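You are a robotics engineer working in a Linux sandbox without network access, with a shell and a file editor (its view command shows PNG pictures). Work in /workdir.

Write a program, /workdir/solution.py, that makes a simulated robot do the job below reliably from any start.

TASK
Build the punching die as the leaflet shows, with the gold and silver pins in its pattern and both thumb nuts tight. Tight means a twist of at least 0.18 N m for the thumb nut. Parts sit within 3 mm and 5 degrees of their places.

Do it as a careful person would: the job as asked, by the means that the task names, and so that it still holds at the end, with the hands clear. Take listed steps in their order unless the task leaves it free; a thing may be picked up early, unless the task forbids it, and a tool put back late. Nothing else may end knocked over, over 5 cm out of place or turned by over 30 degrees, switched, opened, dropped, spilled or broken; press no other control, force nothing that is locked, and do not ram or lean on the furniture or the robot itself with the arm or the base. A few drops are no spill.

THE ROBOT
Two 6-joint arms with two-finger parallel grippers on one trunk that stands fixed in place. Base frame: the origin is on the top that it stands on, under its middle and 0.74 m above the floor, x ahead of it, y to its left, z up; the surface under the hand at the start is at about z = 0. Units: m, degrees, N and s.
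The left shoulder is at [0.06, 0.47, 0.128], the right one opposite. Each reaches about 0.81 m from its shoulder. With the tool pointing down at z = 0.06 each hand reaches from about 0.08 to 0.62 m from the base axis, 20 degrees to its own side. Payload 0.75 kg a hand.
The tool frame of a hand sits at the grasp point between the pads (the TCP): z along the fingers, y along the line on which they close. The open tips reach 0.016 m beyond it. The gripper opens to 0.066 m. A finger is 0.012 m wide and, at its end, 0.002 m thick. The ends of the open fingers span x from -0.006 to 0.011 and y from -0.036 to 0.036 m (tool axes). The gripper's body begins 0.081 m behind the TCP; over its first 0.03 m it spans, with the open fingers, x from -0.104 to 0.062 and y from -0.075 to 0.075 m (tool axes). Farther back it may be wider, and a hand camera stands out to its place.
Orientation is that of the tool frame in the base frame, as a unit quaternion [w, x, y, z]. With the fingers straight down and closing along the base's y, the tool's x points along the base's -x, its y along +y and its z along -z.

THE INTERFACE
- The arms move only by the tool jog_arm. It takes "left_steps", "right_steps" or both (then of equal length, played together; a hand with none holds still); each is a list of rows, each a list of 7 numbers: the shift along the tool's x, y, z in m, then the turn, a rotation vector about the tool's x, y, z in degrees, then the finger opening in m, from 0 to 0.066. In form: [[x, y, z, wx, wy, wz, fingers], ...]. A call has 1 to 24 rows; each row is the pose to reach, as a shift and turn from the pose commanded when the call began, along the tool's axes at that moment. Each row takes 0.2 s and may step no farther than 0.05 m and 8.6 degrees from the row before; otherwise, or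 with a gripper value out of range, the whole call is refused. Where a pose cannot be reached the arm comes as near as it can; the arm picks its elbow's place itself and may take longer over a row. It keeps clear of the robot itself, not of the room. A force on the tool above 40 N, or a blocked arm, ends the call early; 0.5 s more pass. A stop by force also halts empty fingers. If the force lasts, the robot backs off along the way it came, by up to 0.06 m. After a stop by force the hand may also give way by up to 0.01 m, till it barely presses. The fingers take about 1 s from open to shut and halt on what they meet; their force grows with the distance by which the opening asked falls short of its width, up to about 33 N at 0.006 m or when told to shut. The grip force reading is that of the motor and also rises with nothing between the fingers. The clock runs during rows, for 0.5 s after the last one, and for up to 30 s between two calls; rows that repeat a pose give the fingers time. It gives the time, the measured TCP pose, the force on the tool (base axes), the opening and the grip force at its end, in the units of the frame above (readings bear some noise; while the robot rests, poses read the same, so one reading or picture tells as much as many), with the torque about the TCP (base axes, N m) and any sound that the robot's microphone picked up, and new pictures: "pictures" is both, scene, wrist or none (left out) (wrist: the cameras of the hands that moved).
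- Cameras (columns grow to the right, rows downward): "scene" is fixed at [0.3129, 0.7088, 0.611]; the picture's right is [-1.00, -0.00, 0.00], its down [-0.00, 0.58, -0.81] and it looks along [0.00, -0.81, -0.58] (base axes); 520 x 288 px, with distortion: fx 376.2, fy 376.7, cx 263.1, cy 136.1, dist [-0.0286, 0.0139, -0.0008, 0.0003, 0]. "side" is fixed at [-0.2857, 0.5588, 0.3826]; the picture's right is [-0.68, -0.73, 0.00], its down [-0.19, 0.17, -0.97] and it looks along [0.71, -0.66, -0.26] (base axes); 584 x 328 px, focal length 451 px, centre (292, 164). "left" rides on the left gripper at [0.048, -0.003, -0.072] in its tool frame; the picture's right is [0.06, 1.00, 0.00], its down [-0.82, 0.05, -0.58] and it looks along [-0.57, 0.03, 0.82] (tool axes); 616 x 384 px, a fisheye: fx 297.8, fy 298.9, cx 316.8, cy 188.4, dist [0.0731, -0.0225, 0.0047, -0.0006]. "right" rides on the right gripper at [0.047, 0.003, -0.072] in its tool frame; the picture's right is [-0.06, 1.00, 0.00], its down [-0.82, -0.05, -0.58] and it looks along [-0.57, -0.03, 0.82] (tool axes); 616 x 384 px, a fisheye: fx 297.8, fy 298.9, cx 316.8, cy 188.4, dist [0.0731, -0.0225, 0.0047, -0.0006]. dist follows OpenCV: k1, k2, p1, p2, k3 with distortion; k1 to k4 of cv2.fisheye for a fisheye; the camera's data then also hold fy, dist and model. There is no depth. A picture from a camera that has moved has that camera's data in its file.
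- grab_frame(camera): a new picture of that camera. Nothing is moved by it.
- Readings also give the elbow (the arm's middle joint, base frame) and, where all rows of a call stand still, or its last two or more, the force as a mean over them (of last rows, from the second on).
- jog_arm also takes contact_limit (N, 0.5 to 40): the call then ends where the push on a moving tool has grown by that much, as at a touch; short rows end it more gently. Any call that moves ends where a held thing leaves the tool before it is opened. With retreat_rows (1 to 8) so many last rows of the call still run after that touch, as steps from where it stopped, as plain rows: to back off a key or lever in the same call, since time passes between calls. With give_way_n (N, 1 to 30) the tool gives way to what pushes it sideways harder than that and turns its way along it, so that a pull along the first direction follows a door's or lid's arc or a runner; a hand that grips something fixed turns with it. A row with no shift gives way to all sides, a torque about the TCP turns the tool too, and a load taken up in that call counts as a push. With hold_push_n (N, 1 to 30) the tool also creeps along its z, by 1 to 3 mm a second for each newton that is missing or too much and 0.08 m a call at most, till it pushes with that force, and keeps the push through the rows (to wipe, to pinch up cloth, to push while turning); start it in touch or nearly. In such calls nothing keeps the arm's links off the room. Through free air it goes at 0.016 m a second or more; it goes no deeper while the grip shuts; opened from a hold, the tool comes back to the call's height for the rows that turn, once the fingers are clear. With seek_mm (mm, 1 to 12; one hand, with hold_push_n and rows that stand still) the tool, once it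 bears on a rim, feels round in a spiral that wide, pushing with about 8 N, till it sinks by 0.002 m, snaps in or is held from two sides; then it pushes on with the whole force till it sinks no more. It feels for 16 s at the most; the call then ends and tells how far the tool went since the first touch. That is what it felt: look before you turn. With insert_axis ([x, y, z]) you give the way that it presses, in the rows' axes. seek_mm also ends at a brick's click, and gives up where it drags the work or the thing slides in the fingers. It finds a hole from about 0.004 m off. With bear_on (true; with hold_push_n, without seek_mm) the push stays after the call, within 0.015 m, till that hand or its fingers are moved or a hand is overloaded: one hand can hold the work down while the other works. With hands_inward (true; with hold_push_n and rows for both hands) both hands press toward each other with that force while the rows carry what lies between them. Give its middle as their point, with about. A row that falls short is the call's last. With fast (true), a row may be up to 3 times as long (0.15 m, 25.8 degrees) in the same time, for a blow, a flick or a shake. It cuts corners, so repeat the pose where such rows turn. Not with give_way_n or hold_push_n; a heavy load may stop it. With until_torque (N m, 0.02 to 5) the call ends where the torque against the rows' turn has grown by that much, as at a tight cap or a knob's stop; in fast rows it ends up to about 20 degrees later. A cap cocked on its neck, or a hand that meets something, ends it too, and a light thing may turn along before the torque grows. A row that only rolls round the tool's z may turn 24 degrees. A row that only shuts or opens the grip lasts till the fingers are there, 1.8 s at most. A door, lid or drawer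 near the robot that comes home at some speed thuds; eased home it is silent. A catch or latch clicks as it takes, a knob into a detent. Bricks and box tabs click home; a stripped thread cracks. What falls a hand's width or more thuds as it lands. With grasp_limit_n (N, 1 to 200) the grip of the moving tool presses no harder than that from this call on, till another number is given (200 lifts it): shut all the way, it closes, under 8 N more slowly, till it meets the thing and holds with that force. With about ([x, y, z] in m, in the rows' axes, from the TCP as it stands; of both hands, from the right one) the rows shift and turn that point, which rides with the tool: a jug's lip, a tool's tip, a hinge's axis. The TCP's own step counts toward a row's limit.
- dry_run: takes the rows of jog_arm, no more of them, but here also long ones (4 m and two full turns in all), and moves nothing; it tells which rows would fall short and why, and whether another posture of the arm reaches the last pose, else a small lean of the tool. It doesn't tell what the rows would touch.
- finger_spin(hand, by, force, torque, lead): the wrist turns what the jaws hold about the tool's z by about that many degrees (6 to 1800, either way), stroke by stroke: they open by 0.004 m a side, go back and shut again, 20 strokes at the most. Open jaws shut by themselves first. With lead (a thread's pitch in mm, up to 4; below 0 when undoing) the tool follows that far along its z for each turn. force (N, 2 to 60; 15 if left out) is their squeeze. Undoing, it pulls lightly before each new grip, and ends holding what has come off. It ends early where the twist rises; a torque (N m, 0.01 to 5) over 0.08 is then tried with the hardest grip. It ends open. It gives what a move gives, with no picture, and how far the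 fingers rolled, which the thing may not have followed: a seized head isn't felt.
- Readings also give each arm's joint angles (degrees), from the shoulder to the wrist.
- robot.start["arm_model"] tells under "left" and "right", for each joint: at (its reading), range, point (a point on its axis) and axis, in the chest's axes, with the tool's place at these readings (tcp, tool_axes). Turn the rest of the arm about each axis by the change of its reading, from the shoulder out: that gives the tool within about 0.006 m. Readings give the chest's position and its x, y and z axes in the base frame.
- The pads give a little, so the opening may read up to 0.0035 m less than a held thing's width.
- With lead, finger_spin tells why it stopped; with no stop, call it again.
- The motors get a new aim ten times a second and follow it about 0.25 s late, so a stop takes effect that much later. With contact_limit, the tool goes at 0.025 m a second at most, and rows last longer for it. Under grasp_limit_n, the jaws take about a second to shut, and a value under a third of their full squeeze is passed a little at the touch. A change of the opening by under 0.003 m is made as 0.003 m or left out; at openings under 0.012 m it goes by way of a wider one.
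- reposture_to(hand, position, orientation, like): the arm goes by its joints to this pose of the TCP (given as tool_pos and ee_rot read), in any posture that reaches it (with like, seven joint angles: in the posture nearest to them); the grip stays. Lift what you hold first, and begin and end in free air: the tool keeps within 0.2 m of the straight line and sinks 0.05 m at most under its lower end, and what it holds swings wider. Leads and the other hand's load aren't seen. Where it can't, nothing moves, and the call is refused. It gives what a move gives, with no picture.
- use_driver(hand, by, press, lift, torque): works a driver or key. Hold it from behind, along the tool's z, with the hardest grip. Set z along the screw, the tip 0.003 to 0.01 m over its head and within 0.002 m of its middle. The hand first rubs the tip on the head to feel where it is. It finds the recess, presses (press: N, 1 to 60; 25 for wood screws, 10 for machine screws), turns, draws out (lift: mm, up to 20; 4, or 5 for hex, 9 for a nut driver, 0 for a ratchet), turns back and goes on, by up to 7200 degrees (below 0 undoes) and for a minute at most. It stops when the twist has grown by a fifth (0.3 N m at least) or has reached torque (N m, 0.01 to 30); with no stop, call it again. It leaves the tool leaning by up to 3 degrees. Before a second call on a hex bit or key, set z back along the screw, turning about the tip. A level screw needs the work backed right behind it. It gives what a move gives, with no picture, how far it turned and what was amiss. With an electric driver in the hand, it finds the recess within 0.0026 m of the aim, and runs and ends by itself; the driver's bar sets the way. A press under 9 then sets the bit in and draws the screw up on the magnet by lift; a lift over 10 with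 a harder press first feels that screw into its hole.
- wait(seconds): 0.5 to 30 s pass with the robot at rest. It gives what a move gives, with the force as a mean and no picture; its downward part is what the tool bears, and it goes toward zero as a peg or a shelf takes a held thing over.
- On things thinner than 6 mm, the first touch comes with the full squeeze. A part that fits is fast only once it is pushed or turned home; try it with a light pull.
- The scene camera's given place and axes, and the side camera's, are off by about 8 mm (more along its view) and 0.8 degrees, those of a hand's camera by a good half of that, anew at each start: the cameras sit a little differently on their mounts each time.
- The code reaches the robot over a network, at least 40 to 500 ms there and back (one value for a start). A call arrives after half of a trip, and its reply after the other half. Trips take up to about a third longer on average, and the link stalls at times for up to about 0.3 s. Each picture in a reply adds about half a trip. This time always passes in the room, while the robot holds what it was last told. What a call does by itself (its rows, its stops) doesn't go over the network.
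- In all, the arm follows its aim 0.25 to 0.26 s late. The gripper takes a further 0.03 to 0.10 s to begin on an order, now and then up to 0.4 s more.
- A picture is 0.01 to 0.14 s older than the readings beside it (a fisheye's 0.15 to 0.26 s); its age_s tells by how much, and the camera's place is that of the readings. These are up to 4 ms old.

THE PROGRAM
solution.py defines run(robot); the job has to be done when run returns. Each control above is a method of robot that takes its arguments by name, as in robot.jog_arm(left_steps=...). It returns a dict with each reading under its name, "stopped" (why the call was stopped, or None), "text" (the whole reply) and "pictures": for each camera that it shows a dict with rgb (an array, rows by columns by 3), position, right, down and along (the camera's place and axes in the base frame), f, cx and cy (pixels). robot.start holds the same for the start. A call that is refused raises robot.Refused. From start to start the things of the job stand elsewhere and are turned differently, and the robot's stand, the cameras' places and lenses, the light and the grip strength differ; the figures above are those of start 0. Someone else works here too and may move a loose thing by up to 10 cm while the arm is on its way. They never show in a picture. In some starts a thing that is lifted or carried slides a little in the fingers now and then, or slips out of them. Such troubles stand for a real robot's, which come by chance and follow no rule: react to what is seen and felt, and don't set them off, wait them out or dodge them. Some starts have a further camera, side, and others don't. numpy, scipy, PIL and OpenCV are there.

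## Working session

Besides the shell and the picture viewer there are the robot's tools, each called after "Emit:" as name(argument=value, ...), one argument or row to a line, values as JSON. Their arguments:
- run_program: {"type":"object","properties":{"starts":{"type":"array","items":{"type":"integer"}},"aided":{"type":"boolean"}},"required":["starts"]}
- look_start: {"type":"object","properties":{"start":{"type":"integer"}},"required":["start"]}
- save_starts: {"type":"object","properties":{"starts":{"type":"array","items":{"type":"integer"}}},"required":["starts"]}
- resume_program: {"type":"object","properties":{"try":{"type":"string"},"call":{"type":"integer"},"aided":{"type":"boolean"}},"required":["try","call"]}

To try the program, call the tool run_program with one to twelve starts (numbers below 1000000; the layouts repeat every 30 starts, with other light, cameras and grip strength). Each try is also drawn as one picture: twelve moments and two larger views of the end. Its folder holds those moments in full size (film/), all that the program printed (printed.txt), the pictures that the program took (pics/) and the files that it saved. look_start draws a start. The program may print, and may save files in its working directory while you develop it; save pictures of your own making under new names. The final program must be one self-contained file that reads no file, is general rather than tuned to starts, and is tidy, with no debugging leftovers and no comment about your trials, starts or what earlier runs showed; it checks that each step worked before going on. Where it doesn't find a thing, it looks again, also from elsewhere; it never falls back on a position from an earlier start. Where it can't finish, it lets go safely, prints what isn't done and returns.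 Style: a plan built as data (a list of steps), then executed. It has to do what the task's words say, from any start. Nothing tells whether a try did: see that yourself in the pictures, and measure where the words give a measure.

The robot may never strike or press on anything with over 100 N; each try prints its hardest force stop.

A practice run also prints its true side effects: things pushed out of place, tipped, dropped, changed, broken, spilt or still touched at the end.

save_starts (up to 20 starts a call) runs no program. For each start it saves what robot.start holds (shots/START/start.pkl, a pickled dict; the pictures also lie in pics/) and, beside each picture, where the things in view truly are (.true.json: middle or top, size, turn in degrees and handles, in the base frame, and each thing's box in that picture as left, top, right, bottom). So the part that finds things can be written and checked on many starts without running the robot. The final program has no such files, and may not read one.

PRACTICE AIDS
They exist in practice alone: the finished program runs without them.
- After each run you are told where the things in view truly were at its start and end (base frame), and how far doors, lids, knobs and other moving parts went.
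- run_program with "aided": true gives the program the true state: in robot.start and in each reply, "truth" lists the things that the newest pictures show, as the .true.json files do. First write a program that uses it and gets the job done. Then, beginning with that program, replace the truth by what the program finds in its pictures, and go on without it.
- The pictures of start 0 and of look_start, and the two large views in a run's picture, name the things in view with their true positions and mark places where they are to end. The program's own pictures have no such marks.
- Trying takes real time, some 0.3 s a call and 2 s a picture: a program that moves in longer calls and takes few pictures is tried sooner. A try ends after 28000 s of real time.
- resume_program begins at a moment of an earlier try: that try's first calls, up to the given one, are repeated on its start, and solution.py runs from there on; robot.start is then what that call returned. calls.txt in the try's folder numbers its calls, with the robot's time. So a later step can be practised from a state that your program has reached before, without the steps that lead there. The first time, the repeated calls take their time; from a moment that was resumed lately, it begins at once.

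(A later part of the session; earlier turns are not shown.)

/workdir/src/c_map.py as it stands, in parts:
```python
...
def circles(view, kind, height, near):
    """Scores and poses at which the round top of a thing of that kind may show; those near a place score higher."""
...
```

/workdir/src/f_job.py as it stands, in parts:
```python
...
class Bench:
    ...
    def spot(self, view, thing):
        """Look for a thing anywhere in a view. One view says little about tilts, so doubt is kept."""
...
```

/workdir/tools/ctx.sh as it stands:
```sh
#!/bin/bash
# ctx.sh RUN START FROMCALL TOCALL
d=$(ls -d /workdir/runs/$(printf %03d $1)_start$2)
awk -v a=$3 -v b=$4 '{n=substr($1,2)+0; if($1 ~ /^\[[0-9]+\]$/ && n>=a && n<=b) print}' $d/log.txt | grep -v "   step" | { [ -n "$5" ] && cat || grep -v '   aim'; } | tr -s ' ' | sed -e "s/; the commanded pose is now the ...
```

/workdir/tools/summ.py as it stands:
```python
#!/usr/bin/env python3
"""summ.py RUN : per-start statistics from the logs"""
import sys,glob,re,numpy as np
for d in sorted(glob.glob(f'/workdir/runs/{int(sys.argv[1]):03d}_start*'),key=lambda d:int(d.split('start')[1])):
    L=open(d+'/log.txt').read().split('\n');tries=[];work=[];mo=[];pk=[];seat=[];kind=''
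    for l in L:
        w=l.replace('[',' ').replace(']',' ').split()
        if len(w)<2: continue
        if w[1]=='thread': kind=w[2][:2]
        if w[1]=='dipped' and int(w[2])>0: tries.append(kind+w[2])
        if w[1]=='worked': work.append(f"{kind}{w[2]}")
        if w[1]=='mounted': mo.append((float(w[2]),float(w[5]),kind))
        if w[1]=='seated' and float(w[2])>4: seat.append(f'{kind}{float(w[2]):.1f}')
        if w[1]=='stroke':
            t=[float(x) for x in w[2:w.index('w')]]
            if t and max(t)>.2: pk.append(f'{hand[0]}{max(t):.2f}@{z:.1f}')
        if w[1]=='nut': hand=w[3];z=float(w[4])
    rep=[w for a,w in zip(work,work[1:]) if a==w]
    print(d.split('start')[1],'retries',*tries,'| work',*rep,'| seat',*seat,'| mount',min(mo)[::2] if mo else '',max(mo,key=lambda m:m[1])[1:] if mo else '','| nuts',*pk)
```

```bash
cd /workdir; W=200 tools/ctx.sh 32 108 385 415 | grep -v "dip "; python3 tools/summ.py 32; awk '/STEP 28 /,0' runs/032_start108/log.txt | grep -E "STEP|stroke|nut at|on nut|TROUBLE|closed in" | tr -s ' ' | cut -c1-220 | tail -20; awk '/STEP 24 /,/STEP 25 /' runs/032_start108/log.txt | grep -E "held|dipped|worked"
```

```text
[385] TEXT
[385] TROUBLE the right arm stopped early (stopped in row 19 (right hand): the held thing left the tool)
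[393] fit#4 gold p:0.90 prior 0.4 n 100
[393] found again gold pin [230.46 -63.14 0. 0. -0. 0.24]
[393] choose 0.25 23.2 [67.84 22.76 91.59 -0.81 64.73 7.39]
[393] choose 0.25 23.2 [67.84 22.76 91.59 -0.81 64.73 7.39]
[393] pick gold pin
[395] fit#5 gold p:0.64 prior 0.5 n 90
[397] fit#6 gold p:0.79 prior 1.0 n 96
[402] fit#7 gold p:0.87 prior 0.8 n 99
[402] closed in [ 0.48 0.04 1.36 -0.03 0.42 -0.2 ]
[403] grip 11.6
[404] choose 0.0 28.86 [60.36 26.53 80.76 -0.82 71.89 0.03]
[404] thread gold pin
[406] fit#8 die:0.81 guide :0.98 pin ca:0.94 buffer:0.66 buffer:0.73 gold p:0.75 gold p:0.72 gold p:0.66 prior 2.4 n 630
[406] fit#9 gold p:0.85 prior 0.7 n 99
[406] held [-1.06 -0.24 45.44] [-0.61 -0.19 -0.44] w 11.6
[408] fit#10 die:0.97 guide :0.90 pin ca:0.81 gold p:0.69 prior 0.9 n 146
108 retries pr1 | work | seat | mount (0.43, 'th') (1.97, 'th') | nuts l0.31@82.6 r0.40@83.5 l0.33@81.8
[837] nut at left 84.54 idle 0.0 die [296.09 -26.52 89.75]
[844] on nut [ 0.69 0.15 0.06 0.76 -0.09 0.07]
[856] stroke [0.03 0.02 0.09 0.02 0.02 0.07 0.09 0.05 0.02 0.03 0.03] w 26.2 26.2
[859] nut at left 83.74 idle 0.01 die [296.17 -26.58 89.75]
[859] on nut [ 0.41 0.34 0.99 0.62 -0.14 0. ]
[875] stroke [0.04 0.03 0.04 0.06 0.03 0.04 0.02 0.08 0.05 0.05 0.07 0.09 0.08 0.08 0.1 ] w 26.2 26.2
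[878] nut at left 82.6 idle 0.02 die [296.03 -26.6 89.77]
[882] on nut [-0.16 0.5 -0.38 0.82 -0.36 0.08]
[894] stroke [0.13 0.17 0.19 0.16 0.19 0.21 0.18 0.26 0.28 0.29 0.31] w 26.4 26.4
[896] STEP 29 screw right 0.3 t 1490.4 real 939.59 08:31:05
[907] closed in [ 0.58 0.2 -0.2 -0. -0.25 -0.26]
[910] nut at right 83.48 idle 0.0 die [295.86 -26.2 89.71]
[910] on nut [ 0.03 0.29 -0.18 0.43 0.37 -0. ]
[927] stroke [0.06 0.06 0.08 0.11 0.14 0.16 0.09 0.2 0.17 0.17 0.22 0.17 0.25 0.3 0.29 0.4 ] w 26.2 26.4
[929] STEP 30 screw left 0.25 t 1538.3 real 1000.07 08:32:06
[938] closed in [ 1. -0.6 0.28 0.01 -0.05 0.22]
[941] nut at left 81.84 idle -0.03 die [295.91 -26.13 89.75]
[944] on nut [ 0.22 -0.44 -0.61 0.36 -0.9 -0.16]
[946] stroke [0.33] w 26.4 26.4
[948] STEP 31 stand_clear t 1570.5 real 1024.68 08:32:31
[578]   held [-0.1   0.06 -1.99] [ 0.73  0.3   0.46  0.75 -0.14 -0.54] w 23.4
[581]   held [ 0.13 -0.13 -2.48] [ 0.24  0.05 -1.01  0.22 -0.44  0.04] w 23.4
[589]   held [ 0.77 -0.16 -2.29] [ 0.64 -0.13  0.7   0.65  0.07 -0.34] w 23.4
[589] dipped 0 [ 0.26  0.66 -0.16  0.26  0.43  0.49]
[591]   held [ 0.87 -0.13 -2.67] [ 0.1   0.17 -0.62  0.1  -0.11 -0.13] w 23.4
[610]   held [ 1.25 -0.18 -2.36] [ 0.36 -0.14  1.55  0.41  0.04 -0.93] w 23.4
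[610] dipped 1 [-0.64 -0.39 -7.26 -0.63 -0.75 -8.57]
[615]   held [ 1.37 -0.2  -2.3 ] [ 0.15 -0.09 -1.34  0.09  0.05  1.47] w 23.4
[615] worked 81 [0 0] [ 0.07 79.23  0.33 73.27]
```

```bash
cd /workdir
./build.py
```

```text
(no output)
```

Emit:
run_program(
  starts=[112,113,114,115,116,117,118,119,120,123,124,130],
)

```text
start 112: the program ran to its end; ended at 1618 s after 996 calls; force stops 0; side effects: none; picture: runs/033_start112/film.png
truly, at the start (base frame, m): guide bar middle [0.371, -0.255, 0.019], turned -19.0 degrees; pin carrier middle [0.335, -0.357, 0.016], turned -19.0 degrees; pressure bar middle [0.353, -0.307, 0.016], turned -19.0 degrees; long punch pin middle [0.427, 0.068, 0.032], turned -91.0 degrees; short punch pin middle [0.428, 0.104, 0.03], turned -91.0 degrees; long punch pin middle [0.426, 0.032, 0.032], turned -91.0 degrees; short punch pin middle [0.425, -0.004, 0.03], turned -91.0 degrees; short punch pin middle [0.423, -0.112, 0.03], turned -91.0 degrees; long punch pin middle [0.424, -0.04, 0.032], turned -91.0 degrees; short punch pin middle [0.422, -0.148, 0.03], turned -91.0 degrees; long punch pin middle [0.424, -0.076, 0.032], turned -91.0 degrees; brass spacer middle [0.269, 0.286, 0.021], turned -87.0 degrees; urethane buffer middle [0.329, 0.289, 0.02], turned -87.0 degrees; brass spacer middle [0.272, 0.226, 0.021], turned -87.0 degrees; urethane buffer middle [0.332, 0.229, 0.02], turned -87.0 degrees; thumb nut middle [0.389, 0.292, 0.017], turned 93.0 degrees
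truly, at the end (base frame, m): guide bar middle [0.296, -0.026, 0.03], turned 90.0 degrees; pin carrier middle [0.296, -0.026, 0.061], turned 90.0 degrees; pressure bar middle [0.296, -0.025, 0.078], turned 90.0 degrees; long punch pin middle [0.295, 0.063, 0.049], turned -106.0 degrees; short punch pin middle [0.296, 0.038, 0.051], turned -105.0 degrees; long punch pin middle [0.296, 0.013, 0.049], turned -106.0 degrees; short punch pin middle [0.296, -0.013, 0.051], turned -123.0 degrees; short punch pin middle [0.296, -0.038, 0.051], turned -61.0 degrees; long punch pin middle [0.296, -0.063, 0.049], turned -76.0 degrees; short punch pin middle [0.296, -0.089, 0.051], turned -75.0 degrees; long punch pin middle [0.296, -0.114, 0.049], turned -75.0 degrees; brass spacer middle [0.296, 0.097, 0.02], turned -96.0 degrees; urethane buffer middle [0.296, 0.097, 0.046], turned -105.0 degrees; brass spacer middle [0.296, -0.148, 0.02], turned -133.0 degrees; urethane buffer middle [0.296, -0.147, 0.047], turned -150.0 degrees; thumb nut middle [0.297, 0.097, 0.089], turned -141.0 degrees
trouble ('mount', spacer, 'right') 95 the spacer is not where it was
trouble ('mount', thumb nut, 'right') 655 the left arm stopped early (stopped in row 7 (left hand): the held thing left the tool; th
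all steps done 996 1617.5

start 113: the program ran to its end; ended at 1505 s after 994 calls; force stops 0; side effects: none; picture: runs/033_start113/film.png
truly, at the start (base frame, m): guide bar middle [0.312, -0.253, 0.019], turned 4.0 degrees; pin carrier middle [0.319, -0.361, 0.016], turned 4.0 degrees; pressure bar middle [0.315, -0.308, 0.016], turned 4.0 degrees; long punch pin middle [0.381, 0.051, 0.032], turned -91.0 degrees; short punch pin middle [0.382, 0.087, 0.03], turned -91.0 degrees; long punch pin middle [0.381, 0.015, 0.032], turned -91.0 degrees; short punch pin middle [0.38, -0.021, 0.03], turned -91.0 degrees; short punch pin middle [0.378, -0.129, 0.03], turned -91.0 degrees; long punch pin middle [0.38, -0.057, 0.032], turned -91.0 degrees; short punch pin middle [0.378, -0.165, 0.03], turned -91.0 degrees; long punch pin middle [0.379, -0.093, 0.032], turned -91.0 degrees; brass spacer middle [0.282, 0.257, 0.021], turned -104.0 degrees; urethane buffer middle [0.34, 0.242, 0.02], turned -104.0 degrees; brass spacer middle [0.268, 0.198, 0.021], turned -104.0 degrees; urethane buffer middle [0.326, 0.184, 0.02], turned -104.0 degrees; thumb nut middle [0.399, 0.228, 0.017], turned 76.0 degrees
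truly, at the end (base frame, m): guide bar middle [0.297, -0.024, 0.03], turned 90.0 degrees; pin carrier middle [0.297, -0.025, 0.061], turned 90.0 degrees; pressure bar middle [0.296, -0.025, 0.078], turned 90.0 degrees; long punch pin middle [0.297, 0.065, 0.049], turned -90.0 degrees; short punch pin middle [0.297, 0.039, 0.051], turned -105.0 degrees; long punch pin middle [0.297, 0.014, 0.049], turned -90.0 degrees; short punch pin middle [0.297, -0.012, 0.051], turned -105.0 degrees; short punch pin middle [0.297, -0.038, 0.051], turned -75.0 degrees; long punch pin middle [0.297, -0.063, 0.049], turned -90.0 degrees; short punch pin middle [0.298, -0.088, 0.051], turned -75.0 degrees; long punch pin middle [0.298, -0.113, 0.049], turned -75.0 degrees; brass spacer middle [0.297, 0.096, 0.02], turned -120.0 degrees; urethane buffer middle [0.296, 0.097, 0.046], turned -136.0 degrees; brass spacer middle [0.297, -0.147, 0.02], turned -120.0 degrees; urethane buffer middle [0.297, -0.146, 0.047], turned -153.0 degrees; thumb nut middle [0.297, 0.097, 0.089], turned -144.0 degrees
trouble ('mount', guide bar, 'right') 135 the right arm stopped early (stopped in row 6 (right hand): the held thing left the tool; 
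trouble ('screw', 'left', 0.25) 949 the thumb nut is not where it was
trouble ('screw', 'left', 0.25) 957 the thumb nut is not where it was
trouble ('screw', 'left', 0.25) 965 the thumb nut is not where it was
trouble ('screw', 'left', 0.25) 973 the thumb nut is not where it was
trouble ('screw', 'left', 0.25) 981 the thumb nut is not where it was
trouble ('screw', 'left', 0.25) 989 the thumb nut is not where it was
GAVE UP at 30 screw left 989

start 114: the program ran to its end; ended at 1540 s after 1010 calls; force stops 0; side effects: none; picture: runs/033_start114/film.png
truly, at the start (base frame, m): guide bar middle [0.38, -0.223, 0.019], turned 4.0 degrees; pin carrier middle [0.388, -0.331, 0.016], turned 4.0 degrees; pressure bar middle [0.384, -0.278, 0.016], turned 4.0 degrees; long punch pin middle [0.411, 0.08, 0.032], turned -93.0 degrees; short punch pin middle [0.413, 0.116, 0.03], turned -93.0 degrees; long punch pin middle [0.409, 0.044, 0.032], turned -93.0 degrees; short punch pin middle [0.408, 0.008, 0.03], turned -93.0 degrees; short punch pin middle [0.402, -0.1, 0.03], turned -93.0 degrees; long punch pin middle [0.406, -0.028, 0.032], turned -93.0 degrees; short punch pin middle [0.401, -0.136, 0.03], turned -93.0 degrees; long punch pin middle [0.404, -0.064, 0.032], turned -93.0 degrees; brass spacer middle [0.154, 0.236, 0.021], turned -81.0 degrees; urethane buffer middle [0.213, 0.246, 0.02], turned -81.0 degrees; brass spacer middle [0.163, 0.177, 0.021], turned -81.0 degrees; urethane buffer middle [0.222, 0.186, 0.02], turned -81.0 degrees; thumb nut middle [0.272, 0.255, 0.017], turned 99.0 degrees
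truly, at the end (base frame, m): guide bar middle [0.298, -0.024, 0.03], turned 90.0 degrees; pin carrier middle [0.298, -0.024, 0.061], turned 90.0 degrees; pressure bar middle [0.297, -0.025, 0.078], turned 90.0 degrees; long punch pin middle [0.297, 0.065, 0.049], turned -105.0 degrees; short punch pin middle [0.298, 0.039, 0.051], turned -105.0 degrees; long punch pin middle [0.298, 0.014, 0.049], turned -105.0 degrees; short punch pin middle [0.298, -0.012, 0.051], turned -119.0 degrees; short punch pin middle [0.298, -0.037, 0.051], turned -75.0 degrees; long punch pin middle [0.298, -0.063, 0.049], turned -90.0 degrees; short punch pin middle [0.298, -0.088, 0.051], turned -75.0 degrees; long punch pin middle [0.298, -0.113, 0.049], turned -75.0 degrees; brass spacer middle [0.297, 0.097, 0.02], turned -75.0 degrees; urethane buffer middle [0.297, 0.097, 0.047], turned -90.0 degrees; brass spacer middle [0.298, -0.147, 0.02], turned -105.0 degrees; urethane buffer middle [0.298, -0.147, 0.047], turned -105.0 degrees; thumb nut middle [0.297, 0.097, 0.089], turned -105.0 degrees
all steps done 1010 1539.8

start 115: the program ran to its end; ended at 1513 s after 968 calls; force stops 0; side effects: none; picture: runs/033_start115/film.png
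truly, at the start (base frame, m): guide bar middle [0.402, -0.223, 0.019], turned 1.0 degrees; pin carrier middle [0.404, -0.331, 0.016], turned 1.0 degrees; pressure bar middle [0.403, -0.278, 0.016], turned 1.0 degrees; long punch pin middle [0.454, 0.075, 0.032], turned -109.0 degrees; short punch pin middle [0.466, 0.109, 0.03], turned -109.0 degrees; long punch pin middle [0.442, 0.041, 0.032], turned -109.0 degrees; short punch pin middle [0.43, 0.007, 0.03], turned -109.0 degrees; short punch pin middle [0.394, -0.095, 0.03], turned -109.0 degrees; long punch pin middle [0.418, -0.027, 0.032], turned -109.0 degrees; short punch pin middle [0.382, -0.128, 0.03], turned -109.0 degrees; long punch pin middle [0.406, -0.061, 0.032], turned -109.0 degrees; brass spacer middle [0.254, 0.267, 0.021], turned -80.0 degrees; urethane buffer middle [0.313, 0.278, 0.02], turned -80.0 degrees; brass spacer middle [0.265, 0.208, 0.021], turned -80.0 degrees; urethane buffer middle [0.324, 0.219, 0.02], turned -80.0 degrees; thumb nut middle [0.372, 0.288, 0.017], turned 100.0 degrees
truly, at the end (base frame, m): guide bar middle [0.297, -0.026, 0.03], turned 90.0 degrees; pin carrier middle [0.296, -0.026, 0.061], turned 90.0 degrees; pressure bar middle [0.296, -0.026, 0.078], turned 90.0 degrees; long punch pin middle [0.296, 0.012, 0.049], turned -121.0 degrees; short punch pin middle [0.296, -0.013, 0.051], turned -135.0 degrees; short punch pin middle [0.297, -0.038, 0.051], turned -90.0 degrees; long punch pin middle [0.296, -0.064, 0.049], turned -108.0 degrees; short punch pin middle [0.296, -0.089, 0.051], turned -90.0 degrees; long punch pin middle [0.296, -0.115, 0.049], turned -90.0 degrees; brass spacer middle [0.297, 0.096, 0.02], turned -91.0 degrees; urethane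 buffer middle [0.298, 0.097, 0.046], turned -104.0 degrees; brass spacer middle [0.297, -0.148, 0.02], turned 133.0 degrees; urethane buffer middle [0.297, -0.148, 0.047], turned -136.0 degrees; thumb nut middle [0.297, 0.097, 0.089], turned -139.0 degrees; thumb nut middle [0.297, -0.147, 0.09], turned 100.0 degrees; binding disc middle [0.276, 0.401, 0.026], turned -90.0 degrees
trouble ('mount', spacer, 'right') 88 the spacer is not where it was
all steps done 968 1513.1

start 116: the program ran to its end; ended at 1463 s after 958 calls; force stops 0; side effects: none; picture: runs/033_start116/film.png
truly, at the start (base frame, m): guide bar middle [0.422, -0.275, 0.019], turned -26.0 degrees; pin carrier middle [0.375, -0.372, 0.016], turned -26.0 degrees; pressure bar middle [0.398, -0.325, 0.016], turned -26.0 degrees; long punch pin middle [0.479, 0.064, 0.032], turned -116.0 degrees; short punch pin middle [0.494, 0.096, 0.03], turned -116.0 degrees; long punch pin middle [0.463, 0.031, 0.032], turned -116.0 degrees; short punch pin middle [0.447, -0.001, 0.03], turned -116.0 degrees; short punch pin middle [0.4, -0.098, 0.03], turned -116.0 degrees; long punch pin middle [0.432, -0.033, 0.032], turned -116.0 degrees; short punch pin middle [0.385, -0.131, 0.03], turned -116.0 degrees; long punch pin middle [0.416, -0.066, 0.032], turned -116.0 degrees; brass spacer middle [0.172, 0.288, 0.021], turned -108.0 degrees; urethane buffer middle [0.229, 0.27, 0.02], turned -108.0 degrees; brass spacer middle [0.153, 0.231, 0.021], turned -108.0 degrees; urethane buffer middle [0.211, 0.213, 0.02], turned -108.0 degrees; thumb nut middle [0.286, 0.252, 0.017], turned 72.0 degrees
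truly, at the end (base frame, m): guide bar middle [0.297, -0.025, 0.03], turned 90.0 degrees; pin carrier middle [0.297, -0.026, 0.061], turned 90.0 degrees; pressure bar middle [0.297, -0.026, 0.078], turned 90.0 degrees; long punch pin middle [0.297, 0.012, 0.049], turned -135.0 degrees; short punch pin middle [0.297, -0.013, 0.051], turned -135.0 degrees; short punch pin middle [0.297, -0.039, 0.051], turned -105.0 degrees; long punch pin middle [0.297, -0.064, 0.049], turned -105.0 degrees; short punch pin middle [0.297, -0.089, 0.051], turned -89.0 degrees; long punch pin middle [0.297, -0.114, 0.049], turned -105.0 degrees; urethane buffer middle [0.296, 0.097, 0.047], turned -120.0 degrees; urethane buffer middle [0.297, -0.148, 0.047], turned -134.0 degrees; thumb nut middle [0.297, 0.097, 0.089], turned -122.0 degrees; thumb nut middle [0.297, -0.147, 0.089], turned 68.0 degrees; binding disc middle [0.276, 0.401, 0.026], turned -90.0 degrees; binding disc middle [0.276, 0.439, 0.026], turned -90.0 degrees; binding disc middle [0.276, 0.363, 0.026], turned -90.0 degrees
all steps done 958 1463.2

start 117: the program ran to its end; ended at 1434 s after 864 calls; force stops 0; side effects: none; picture: runs/033_start117/film.png
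truly, at the start (base frame, m): guide bar middle [0.307, -0.241, 0.019], turned 17.0 degrees; pin carrier middle [0.338, -0.344, 0.016], turned 17.0 degrees; pressure bar middle [0.323, -0.293, 0.016], turned 17.0 degrees; long punch pin middle [0.422, 0.066, 0.032], turned -88.0 degrees; short punch pin middle [0.421, 0.102, 0.03], turned -88.0 degrees; long punch pin middle [0.424, 0.03, 0.032], turned -88.0 degrees; short punch pin middle [0.425, -0.006, 0.03], turned -88.0 degrees; short punch pin middle [0.429, -0.114, 0.03], turned -88.0 degrees; long punch pin middle [0.426, -0.042, 0.032], turned -88.0 degrees; short punch pin middle [0.431, -0.15, 0.03], turned -88.0 degrees; long punch pin middle [0.428, -0.078, 0.032], turned -88.0 degrees; brass spacer middle [0.351, 0.234, 0.021], turned -64.0 degrees; urethane buffer middle [0.405, 0.26, 0.02], turned -64.0 degrees; brass spacer middle [0.377, 0.18, 0.021], turned -64.0 degrees; urethane buffer middle [0.431, 0.206, 0.02], turned -64.0 degrees; thumb nut middle [0.459, 0.286, 0.017], turned 116.0 degrees
truly, at the end (base frame, m): guide bar middle [0.297, -0.025, 0.03], turned 90.0 degrees; pin carrier middle [0.297, -0.025, 0.061], turned 90.0 degrees; pressure bar middle [0.296, -0.026, 0.078], turned 90.0 degrees; long punch pin middle [0.297, 0.063, 0.049], turned -105.0 degrees; short punch pin middle [0.297, 0.038, 0.051], turned -104.0 degrees; long punch pin middle [0.297, 0.012, 0.049], turned -104.0 degrees; short punch pin middle [0.297, -0.013, 0.051], turned -105.0 degrees; short punch pin middle [0.297, -0.038, 0.051], turned -75.0 degrees; long punch pin middle [0.297, -0.063, 0.049], turned -74.0 degrees; short punch pin middle [0.298, -0.089, 0.051], turned -75.0 degrees; long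 punch pin middle [0.298, -0.114, 0.049], turned -75.0 degrees; urethane buffer middle [0.296, 0.097, 0.047], turned -91.0 degrees; brass spacer middle [0.297, -0.148, 0.02], turned -105.0 degrees; urethane buffer middle [0.297, -0.147, 0.047], turned -31.0 degrees; thumb nut middle [0.297, 0.097, 0.089], turned -102.0 degrees; thumb nut middle [0.297, -0.147, 0.089], turned 54.0 degrees
trouble ('mount', buffer, 'right') 195 the buffer is not where it was
all steps done 864 1434.2

start 118: the program ran to its end; ended at 1545 s after 936 calls; force stops 0; side effects: none; picture: runs/033_start118/film.png
truly, at the start (base frame, m): guide bar middle [0.291, -0.278, 0.019], turned -3.0 degrees; pin carrier middle [0.285, -0.386, 0.016], turned -3.0 degrees; pressure bar middle [0.288, -0.333, 0.016], turned -3.0 degrees; long punch pin middle [0.445, 0.054, 0.032], turned -101.0 degrees; short punch pin middle [0.453, 0.089, 0.03], turned -101.0 degrees; long punch pin middle [0.438, 0.018, 0.032], turned -101.0 degrees; short punch pin middle [0.431, -0.017, 0.03], turned -101.0 degrees; short punch pin middle [0.41, -0.123, 0.03], turned -101.0 degrees; long punch pin middle [0.424, -0.052, 0.032], turned -101.0 degrees; short punch pin middle [0.402, -0.158, 0.03], turned -101.0 degrees; long punch pin middle [0.417, -0.088, 0.032], turned -101.0 degrees; brass spacer middle [0.232, 0.292, 0.021], turned -108.0 degrees; urethane buffer middle [0.289, 0.273, 0.02], turned -108.0 degrees; brass spacer middle [0.213, 0.235, 0.021], turned -108.0 degrees; urethane buffer middle [0.27, 0.216, 0.02], turned -108.0 degrees; thumb nut middle [0.346, 0.254, 0.017], turned 72.0 degrees
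truly, at the end (base frame, m): guide bar middle [0.297, -0.025, 0.03], turned 90.0 degrees; pin carrier middle [0.297, -0.025, 0.061], turned 90.0 degrees; pressure bar middle [0.297, -0.025, 0.078], turned 90.0 degrees; short punch pin middle [0.296, -0.037, 0.051], turned -90.0 degrees; long punch pin middle [0.296, -0.114, 0.049], turned -89.0 degrees; urethane buffer middle [0.296, 0.097, 0.046], turned -132.0 degrees; brass spacer middle [0.297, -0.147, 0.02], turned -153.0 degrees; urethane buffer middle [0.297, -0.147, 0.047], turned -160.0 degrees; thumb nut middle [0.297, 0.097, 0.089], turned -159.0 degrees; thumb nut middle [0.297, -0.147, 0.089], turned -44.0 degrees; binding disc middle [0.276, 0.401, 0.026], turned -90.0 degrees; binding disc middle [0.276, 0.439, 0.026], turned -90.0 degrees; binding disc middle [0.276, 0.363, 0.026], turned -90.0 degrees; binding disc middle [0.276, 0.477, 0.026], turned -90.0 degrees; binding disc middle [0.338, 0.401, 0.026], turned -90.0 degrees; binding disc middle [0.338, 0.439, 0.026], turned -90.0 degrees
trouble ('mount', silver pin, 'left') 469 the left arm stopped early (stopped in row 20 (left hand): the held thing left the tool; t
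all steps done 936 1544.8

start 119: the program ran to its end; ended at 1364 s after 902 calls; force stops 0; side effects: none; picture: runs/033_start119/film.png
truly, at the start (base frame, m): guide bar middle [0.354, -0.249, 0.019], turned 18.0 degrees; pin carrier middle [0.387, -0.352, 0.016], turned 18.0 degrees; pressure bar middle [0.371, -0.301, 0.016], turned 18.0 degrees; long punch pin middle [0.415, 0.067, 0.032], turned -96.0 degrees; short punch pin middle [0.419, 0.103, 0.03], turned -96.0 degrees; long punch pin middle [0.412, 0.031, 0.032], turned -96.0 degrees; short punch pin middle [0.408, -0.005, 0.03], turned -96.0 degrees; short punch pin middle [0.397, -0.112, 0.03], turned -96.0 degrees; long punch pin middle [0.405, -0.041, 0.032], turned -96.0 degrees; short punch pin middle [0.394, -0.148, 0.03], turned -96.0 degrees; long punch pin middle [0.401, -0.076, 0.032], turned -96.0 degrees; brass spacer middle [0.281, 0.26, 0.021], turned -95.0 degrees; urethane buffer middle [0.341, 0.255, 0.02], turned -95.0 degrees; brass spacer middle [0.276, 0.2, 0.021], turned -95.0 degrees; urethane buffer middle [0.336, 0.195, 0.02], turned -95.0 degrees; thumb nut middle [0.401, 0.25, 0.017], turned 85.0 degrees
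truly, at the end (base frame, m): guide bar middle [0.297, -0.025, 0.03], turned 90.0 degrees; pin carrier middle [0.297, -0.024, 0.061], turned 90.0 degrees; pressure bar middle [0.297, -0.024, 0.078], turned 90.0 degrees; long punch pin middle [0.297, 0.065, 0.049], turned -105.0 degrees; short punch pin middle [0.297, 0.039, 0.051], turned -105.0 degrees; long punch pin middle [0.297, 0.014, 0.049], turned -105.0 degrees; brass spacer middle [0.297, 0.097, 0.02], turned -104.0 degrees; urethane buffer middle [0.297, 0.097, 0.047], turned -120.0 degrees; brass spacer middle [0.297, -0.147, 0.02], turned -149.0 degrees; urethane buffer middle [0.297, -0.147, 0.047], turned -150.0 degrees; thumb nut middle [0.297, 0.097, 0.089], turned -118.0 degrees; thumb nut middle [0.297, -0.147, 0.089], turned 32.0 degrees; binding disc middle [0.276, 0.401, 0.026], turned -90.0 degrees; binding disc middle [0.276, 0.439, 0.026], turned -90.0 degrees; binding disc middle [0.276, 0.363, 0.026], turned -90.0 degrees; binding disc middle [0.276, 0.477, 0.026], turned -90.0 degrees
trouble ('screw', 'left', 0.25) 857 the thumb nut is not where it was
trouble ('screw', 'left', 0.25) 865 the thumb nut is not where it was
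trouble ('screw', 'left', 0.25) 873 the thumb nut is not where it was
trouble ('screw', 'left', 0.25) 881 the thumb nut is not where it was
trouble ('screw', 'left', 0.25) 889 the thumb nut is not where it was
trouble ('screw', 'left', 0.25) 897 the thumb nut is not where it was
GAVE UP at 30 screw left 897

start 120: the program ran to its end; ended at 1437 s after 901 calls; force stops 0; side effects: none; picture: runs/033_start120/film.png
truly, at the start (base frame, m): guide bar middle [0.398, -0.254, 0.019], turned 13.0 degrees; pin carrier middle [0.423, -0.359, 0.016], turned 13.0 degrees; pressure bar middle [0.411, -0.307, 0.016], turned 13.0 degrees; long punch pin middle [0.442, 0.046, 0.032], turned -85.0 degrees; short punch pin middle [0.439, 0.082, 0.03], turned -85.0 degrees; long punch pin middle [0.445, 0.01, 0.032], turned -85.0 degrees; short punch pin middle [0.448, -0.026, 0.03], turned -85.0 degrees; short punch pin middle [0.456, -0.133, 0.03], turned -85.0 degrees; long punch pin middle [0.451, -0.062, 0.032], turned -85.0 degrees; short punch pin middle [0.459, -0.169, 0.03], turned -85.0 degrees; long punch pin middle [0.454, -0.098, 0.032], turned -85.0 degrees; brass spacer middle [0.353, 0.231, 0.021], turned -84.0 degrees; urethane buffer middle [0.413, 0.237, 0.02], turned -84.0 degrees; brass spacer middle [0.359, 0.172, 0.021], turned -84.0 degrees; urethane buffer middle [0.419, 0.178, 0.02], turned -84.0 degrees; thumb nut middle [0.473, 0.243, 0.017], turned 96.0 degrees
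truly, at the end (base frame, m): guide bar middle [0.297, -0.025, 0.03], turned 90.0 degrees; pin carrier middle [0.297, -0.026, 0.061], turned 90.0 degrees; pressure bar middle [0.296, -0.026, 0.078], turned 90.0 degrees; long punch pin middle [0.297, 0.063, 0.049], turned -91.0 degrees; short punch pin middle [0.298, 0.038, 0.051], turned -105.0 degrees; long punch pin middle [0.297, 0.012, 0.049], turned -92.0 degrees; short punch pin middle [0.298, -0.013, 0.051], turned -105.0 degrees; short punch pin middle [0.297, -0.038, 0.051], turned -75.0 degrees; long punch pin middle [0.297, -0.064, 0.049], turned -75.0 degrees; short punch pin middle [0.297, -0.089, 0.051], turned -59.0 degrees; long punch pin middle [0.298, -0.114, 0.049], turned -66.0 degrees; brass spacer middle [0.297, 0.097, 0.02], turned -102.0 degrees; urethane buffer middle [0.297, 0.097, 0.046], turned -105.0 degrees; brass spacer middle [0.297, -0.147, 0.02], turned -122.0 degrees; urethane buffer middle [0.297, -0.147, 0.047], turned -135.0 degrees; thumb nut middle [0.297, 0.097, 0.089], turned -145.0 degrees
all steps done 901 1436.9

start 123: the program ran to its end; ended at 1813 s after 1115 calls; force stops 0; side effects: none; picture: runs/033_start123/film.png
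truly, at the start (base frame, m): guide bar middle [0.367, -0.282, 0.019], turned -15.0 degrees; pin carrier middle [0.339, -0.387, 0.016], turned -15.0 degrees; pressure bar middle [0.353, -0.335, 0.016], turned -15.0 degrees; long punch pin middle [0.453, 0.035, 0.032], turned -99.0 degrees; short punch pin middle [0.459, 0.071, 0.03], turned -99.0 degrees; long punch pin middle [0.447, -0.001, 0.032], turned -99.0 degrees; short punch pin middle [0.441, -0.036, 0.03], turned -99.0 degrees; short punch pin middle [0.424, -0.143, 0.03], turned -99.0 degrees; long punch pin middle [0.436, -0.072, 0.032], turned -99.0 degrees; short punch pin middle [0.419, -0.178, 0.03], turned -99.0 degrees; long punch pin middle [0.43, -0.107, 0.032], turned -99.0 degrees; brass spacer middle [0.254, 0.239, 0.021], turned -93.0 degrees; urethane buffer middle [0.314, 0.236, 0.02], turned -93.0 degrees; brass spacer middle [0.251, 0.179, 0.021], turned -93.0 degrees; urethane buffer middle [0.311, 0.176, 0.02], turned -93.0 degrees; thumb nut middle [0.374, 0.233, 0.017], turned 87.0 degrees
truly, at the end (base frame, m): guide bar middle [0.297, -0.025, 0.03], turned 90.0 degrees; pin carrier middle [0.297, -0.025, 0.061], turned 90.0 degrees; pressure bar middle [0.296, -0.026, 0.078], turned 90.0 degrees; long punch pin middle [0.297, 0.064, 0.049], turned -107.0 degrees; short punch pin middle [0.297, 0.038, 0.051], turned -135.0 degrees; long punch pin middle [0.297, 0.013, 0.049], turned -105.0 degrees; short punch pin middle [0.297, -0.013, 0.051], turned -135.0 degrees; short punch pin middle [0.297, -0.038, 0.051], turned -75.0 degrees; long punch pin middle [0.297, -0.064, 0.049], turned -75.0 degrees; short punch pin middle [0.297, -0.089, 0.051], turned -59.0 degrees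; long punch pin middle [0.297, -0.114, 0.049], turned -76.0 degrees; brass spacer middle [0.297, 0.096, 0.02], turned -105.0 degrees; urethane buffer middle [0.297, 0.096, 0.046], turned -105.0 degrees; brass spacer middle [0.295, -0.148, 0.02], turned -135.0 degrees; urethane buffer middle [0.295, -0.148, 0.047], turned -150.0 degrees; thumb nut middle [0.297, 0.097, 0.089], turned -147.0 degrees
trouble ('mount', spacer, 'right') 85 the spacer is not where it was
trouble ('mount', pressure bar, 'right') 584 the right arm stopped early (stopped in row 9 (right hand): the held thing left the tool; 
all steps done 1115 1813.2

start 124: the program ran to its end; ended at 1060 s after 631 calls; force stops 0; side effects: none; picture: runs/033_start124/film.png
truly, at the start (base frame, m): guide bar middle [0.342, -0.237, 0.019], turned -4.0 degrees; pin carrier middle [0.334, -0.345, 0.016], turned -4.0 degrees; pressure bar middle [0.338, -0.292, 0.016], turned -4.0 degrees; long punch pin middle [0.381, 0.054, 0.032], turned -81.0 degrees; short punch pin middle [0.375, 0.09, 0.03], turned -81.0 degrees; long punch pin middle [0.386, 0.019, 0.032], turned -81.0 degrees; short punch pin middle [0.392, -0.017, 0.03], turned -81.0 degrees; short punch pin middle [0.408, -0.124, 0.03], turned -81.0 degrees; long punch pin middle [0.397, -0.053, 0.032], turned -81.0 degrees; short punch pin middle [0.414, -0.159, 0.03], turned -81.0 degrees; long punch pin middle [0.403, -0.088, 0.032], turned -81.0 degrees; brass spacer middle [0.367, 0.225, 0.021], turned -74.0 degrees; urethane buffer middle [0.425, 0.242, 0.02], turned -74.0 degrees; brass spacer middle [0.383, 0.168, 0.021], turned -74.0 degrees; urethane buffer middle [0.441, 0.184, 0.02], turned -74.0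 degrees; thumb nut middle [0.483, 0.258, 0.017], turned 106.0 degrees
truly, at the end (base frame, m): guide bar middle [0.292, -0.025, 0.03], turned 92.0 degrees; pin carrier middle [0.292, -0.025, 0.061], turned 92.0 degrees; pressure bar middle [0.217, -0.001, 0.054], turned 54.0 degrees; long punch pin middle [0.289, 0.064, 0.049], turned -85.0 degrees; short punch pin middle [0.29, 0.038, 0.051], turned -89.0 degrees; long punch pin middle [0.291, 0.014, 0.05], turned -92.0 degrees; short punch pin middle [0.292, -0.012, 0.052], turned -88.0 degrees; short punch pin middle [0.293, -0.038, 0.052], turned -63.0 degrees; long punch pin middle [0.294, -0.063, 0.05], turned -73.0 degrees; short punch pin middle [0.295, -0.088, 0.052], turned -56.0 degrees; long punch pin middle [0.296, -0.113, 0.05], turned -73.0 degrees; brass spacer middle [0.287, 0.097, 0.021], turned -91.0 degrees; urethane buffer middle [0.287, 0.097, 0.047], turned -102.0 degrees; brass spacer middle [0.297, -0.147, 0.021], turned -118.0 degrees; urethane buffer middle [0.297, -0.147, 0.047], turned -118.0 degrees; thumb nut middle [0.483, 0.259, 0.017], turned 106.0 degrees
trouble ('mount', pressure bar, 'right') 538 the pressure bar has slipped
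trouble ('mount', pressure bar, 'right') 560 the fingers missed the pressure bar
trouble ('mount', pressure bar, 'right') 576 the fingers missed the pressure bar
trouble ('mount', pressure bar, 'right') 592 the fingers missed the pressure bar
trouble ('mount', pressure bar, 'right') 606 the fingers missed the pressure bar
trouble ('mount', pressure bar, 'right') 624 the fingers missed the pressure bar
GAVE UP at 24 mount pressure bar right 624

start 130: the program ran to its end; ended at 1423 s after 941 calls; force stops 0; side effects: none; picture: runs/033_start130/film.png
truly, at the start (base frame, m): guide bar middle [0.268, -0.259, 0.019], turned -6.0 degrees; pin carrier middle [0.257, -0.366, 0.016], turned -6.0 degrees; pressure bar middle [0.263, -0.314, 0.016], turned -6.0 degrees; long punch pin middle [0.453, 0.07, 0.032], turned -105.0 degrees; short punch pin middle [0.462, 0.105, 0.03], turned -105.0 degrees; long punch pin middle [0.444, 0.035, 0.032], turned -105.0 degrees; short punch pin middle [0.435, 0.0, 0.03], turned -105.0 degrees; short punch pin middle [0.407, -0.104, 0.03], turned -105.0 degrees; long punch pin middle [0.425, -0.035, 0.032], turned -105.0 degrees; short punch pin middle [0.398, -0.139, 0.03], turned -105.0 degrees; long punch pin middle [0.416, -0.069, 0.032], turned -105.0 degrees; brass spacer middle [0.281, 0.241, 0.021], turned -90.0 degrees; urethane buffer middle [0.341, 0.241, 0.02], turned -90.0 degrees; brass spacer middle [0.281, 0.181, 0.021], turned -90.0 degrees; urethane buffer middle [0.341, 0.181, 0.02], turned -90.0 degrees; thumb nut middle [0.401, 0.241, 0.017], turned 90.0 degrees
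truly, at the end (base frame, m): guide bar middle [0.297, -0.025, 0.03], turned 90.0 degrees; pin carrier middle [0.297, -0.026, 0.061], turned 90.0 degrees; pressure bar middle [0.296, -0.026, 0.078], turned 90.0 degrees; long punch pin middle [0.297, 0.063, 0.049], turned -121.0 degrees; short punch pin middle [0.297, 0.038, 0.051], turned -120.0 degrees; long punch pin middle [0.297, 0.012, 0.049], turned -120.0 degrees; short punch pin middle [0.297, -0.013, 0.051], turned -119.0 degrees; long punch pin middle [0.297, -0.063, 0.049], turned -90.0 degrees; brass spacer middle [0.297, 0.097, 0.02], turned -104.0 degrees; urethane buffer middle [0.297, 0.097, 0.047], turned -105.0 degrees; brass spacer middle [0.297, -0.147, 0.02], turned -120.0 degrees; urethane buffer middle [0.297, -0.147, 0.047], turned -127.0 degrees; thumb nut middle [0.297, 0.097, 0.089], turned -109.0 degrees; thumb nut middle [0.297, -0.147, 0.089], turned 71.0 degrees; binding disc middle [0.276, 0.401, 0.026], turned -90.0 degrees; binding disc middle [0.276, 0.363, 0.026], turned -90.0 degrees
all steps done 941 1422.6
```

```bash
cd /workdir && python3 tools/summ.py 33 2>&1 | head -80; wc -l src/*.py; ls
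```

```text
112 retries pr1 | work | seat | mount (0.62, 'bu') (1.26, 'go') | nuts l0.31@82.4 r0.33@82.5 l0.36@82.4
113 retries si1 pr1 | work gu29 | seat | mount (0.67, 'go') (2.03, 'go') | nuts l0.31@81.8 r0.34@82.4
114 retries si1 | work | seat | mount (0.47, 'pr') (2.06, 'si') | nuts l0.30@82.4 r0.26@82.2 r0.32@81.5 l0.25@82.0
115 retries pr1 pr2 | work pr81 | seat | mount (0.63, 'go') (1.12, 'go') | nuts l0.31@82.0 r0.25@82.9 r0.29@82.5 r0.31@82.7 l0.28@82.4
116 retries pr1 | work pr81 | seat | mount (0.58, 'si') (1.8, 'go') | nuts l0.34@82.5 r0.31@83.5 l0.21@82.0 l0.22@81.8 l0.23@81.6 l0.25@81.5 l0.23@81.5 l0.26@81.5
117 retries pr1 | work | seat | mount (0.55, 'si') (2.28, 'go') | nuts l0.31@82.6 r0.30@83.2 l0.29@82.4
118 retries pr1 pr2 | work | seat | mount (0.61, 'bu') (2.29, 'go') | nuts l0.31@82.2 r0.38@82.6 l0.39@81.9
119 retries | work pi81 | seat | mount (0.61, 'bu') (2.16, 'go') | nuts l0.36@82.5 r0.32@83.0
120 retries pr1 | work | seat | mount (0.55, 'si') (2.69, 'go') | nuts l0.32@82.5 r0.34@82.8 l0.34@82.8
123 retries pr1 pr2 | work | seat | mount (0.63, 'bu') (1.25, 'go') | nuts l0.31@82.4 r0.30@82.2 l0.22@81.9 l0.22@81.5 l0.22@81.6 l0.24@81.4 l0.22@81.5 l0.21@81.4 l0.44@81.3
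124 retries pr1 | work gu81 gu81 gu81 | seat | mount (0.6, 'si') (1.61, 'go') | nuts
130 retries pr1 pr2 | work | seat | mount (0.58, 'pr') (1.63, 'go') | nuts l0.33@82.3 r0.31@83.1 l0.37@82.6
  110 src/a_geom.py
  223 src/b_shape.py
  259 src/c_map.py
   61 src/d_kit.py
  235 src/e_arm.py
  573 src/f_job.py
   76 src/z_dev.py
 1537 total
build.py
dev
exp
pics
runs
shots
solution.py
src
src_v3
start0
tools
v
```

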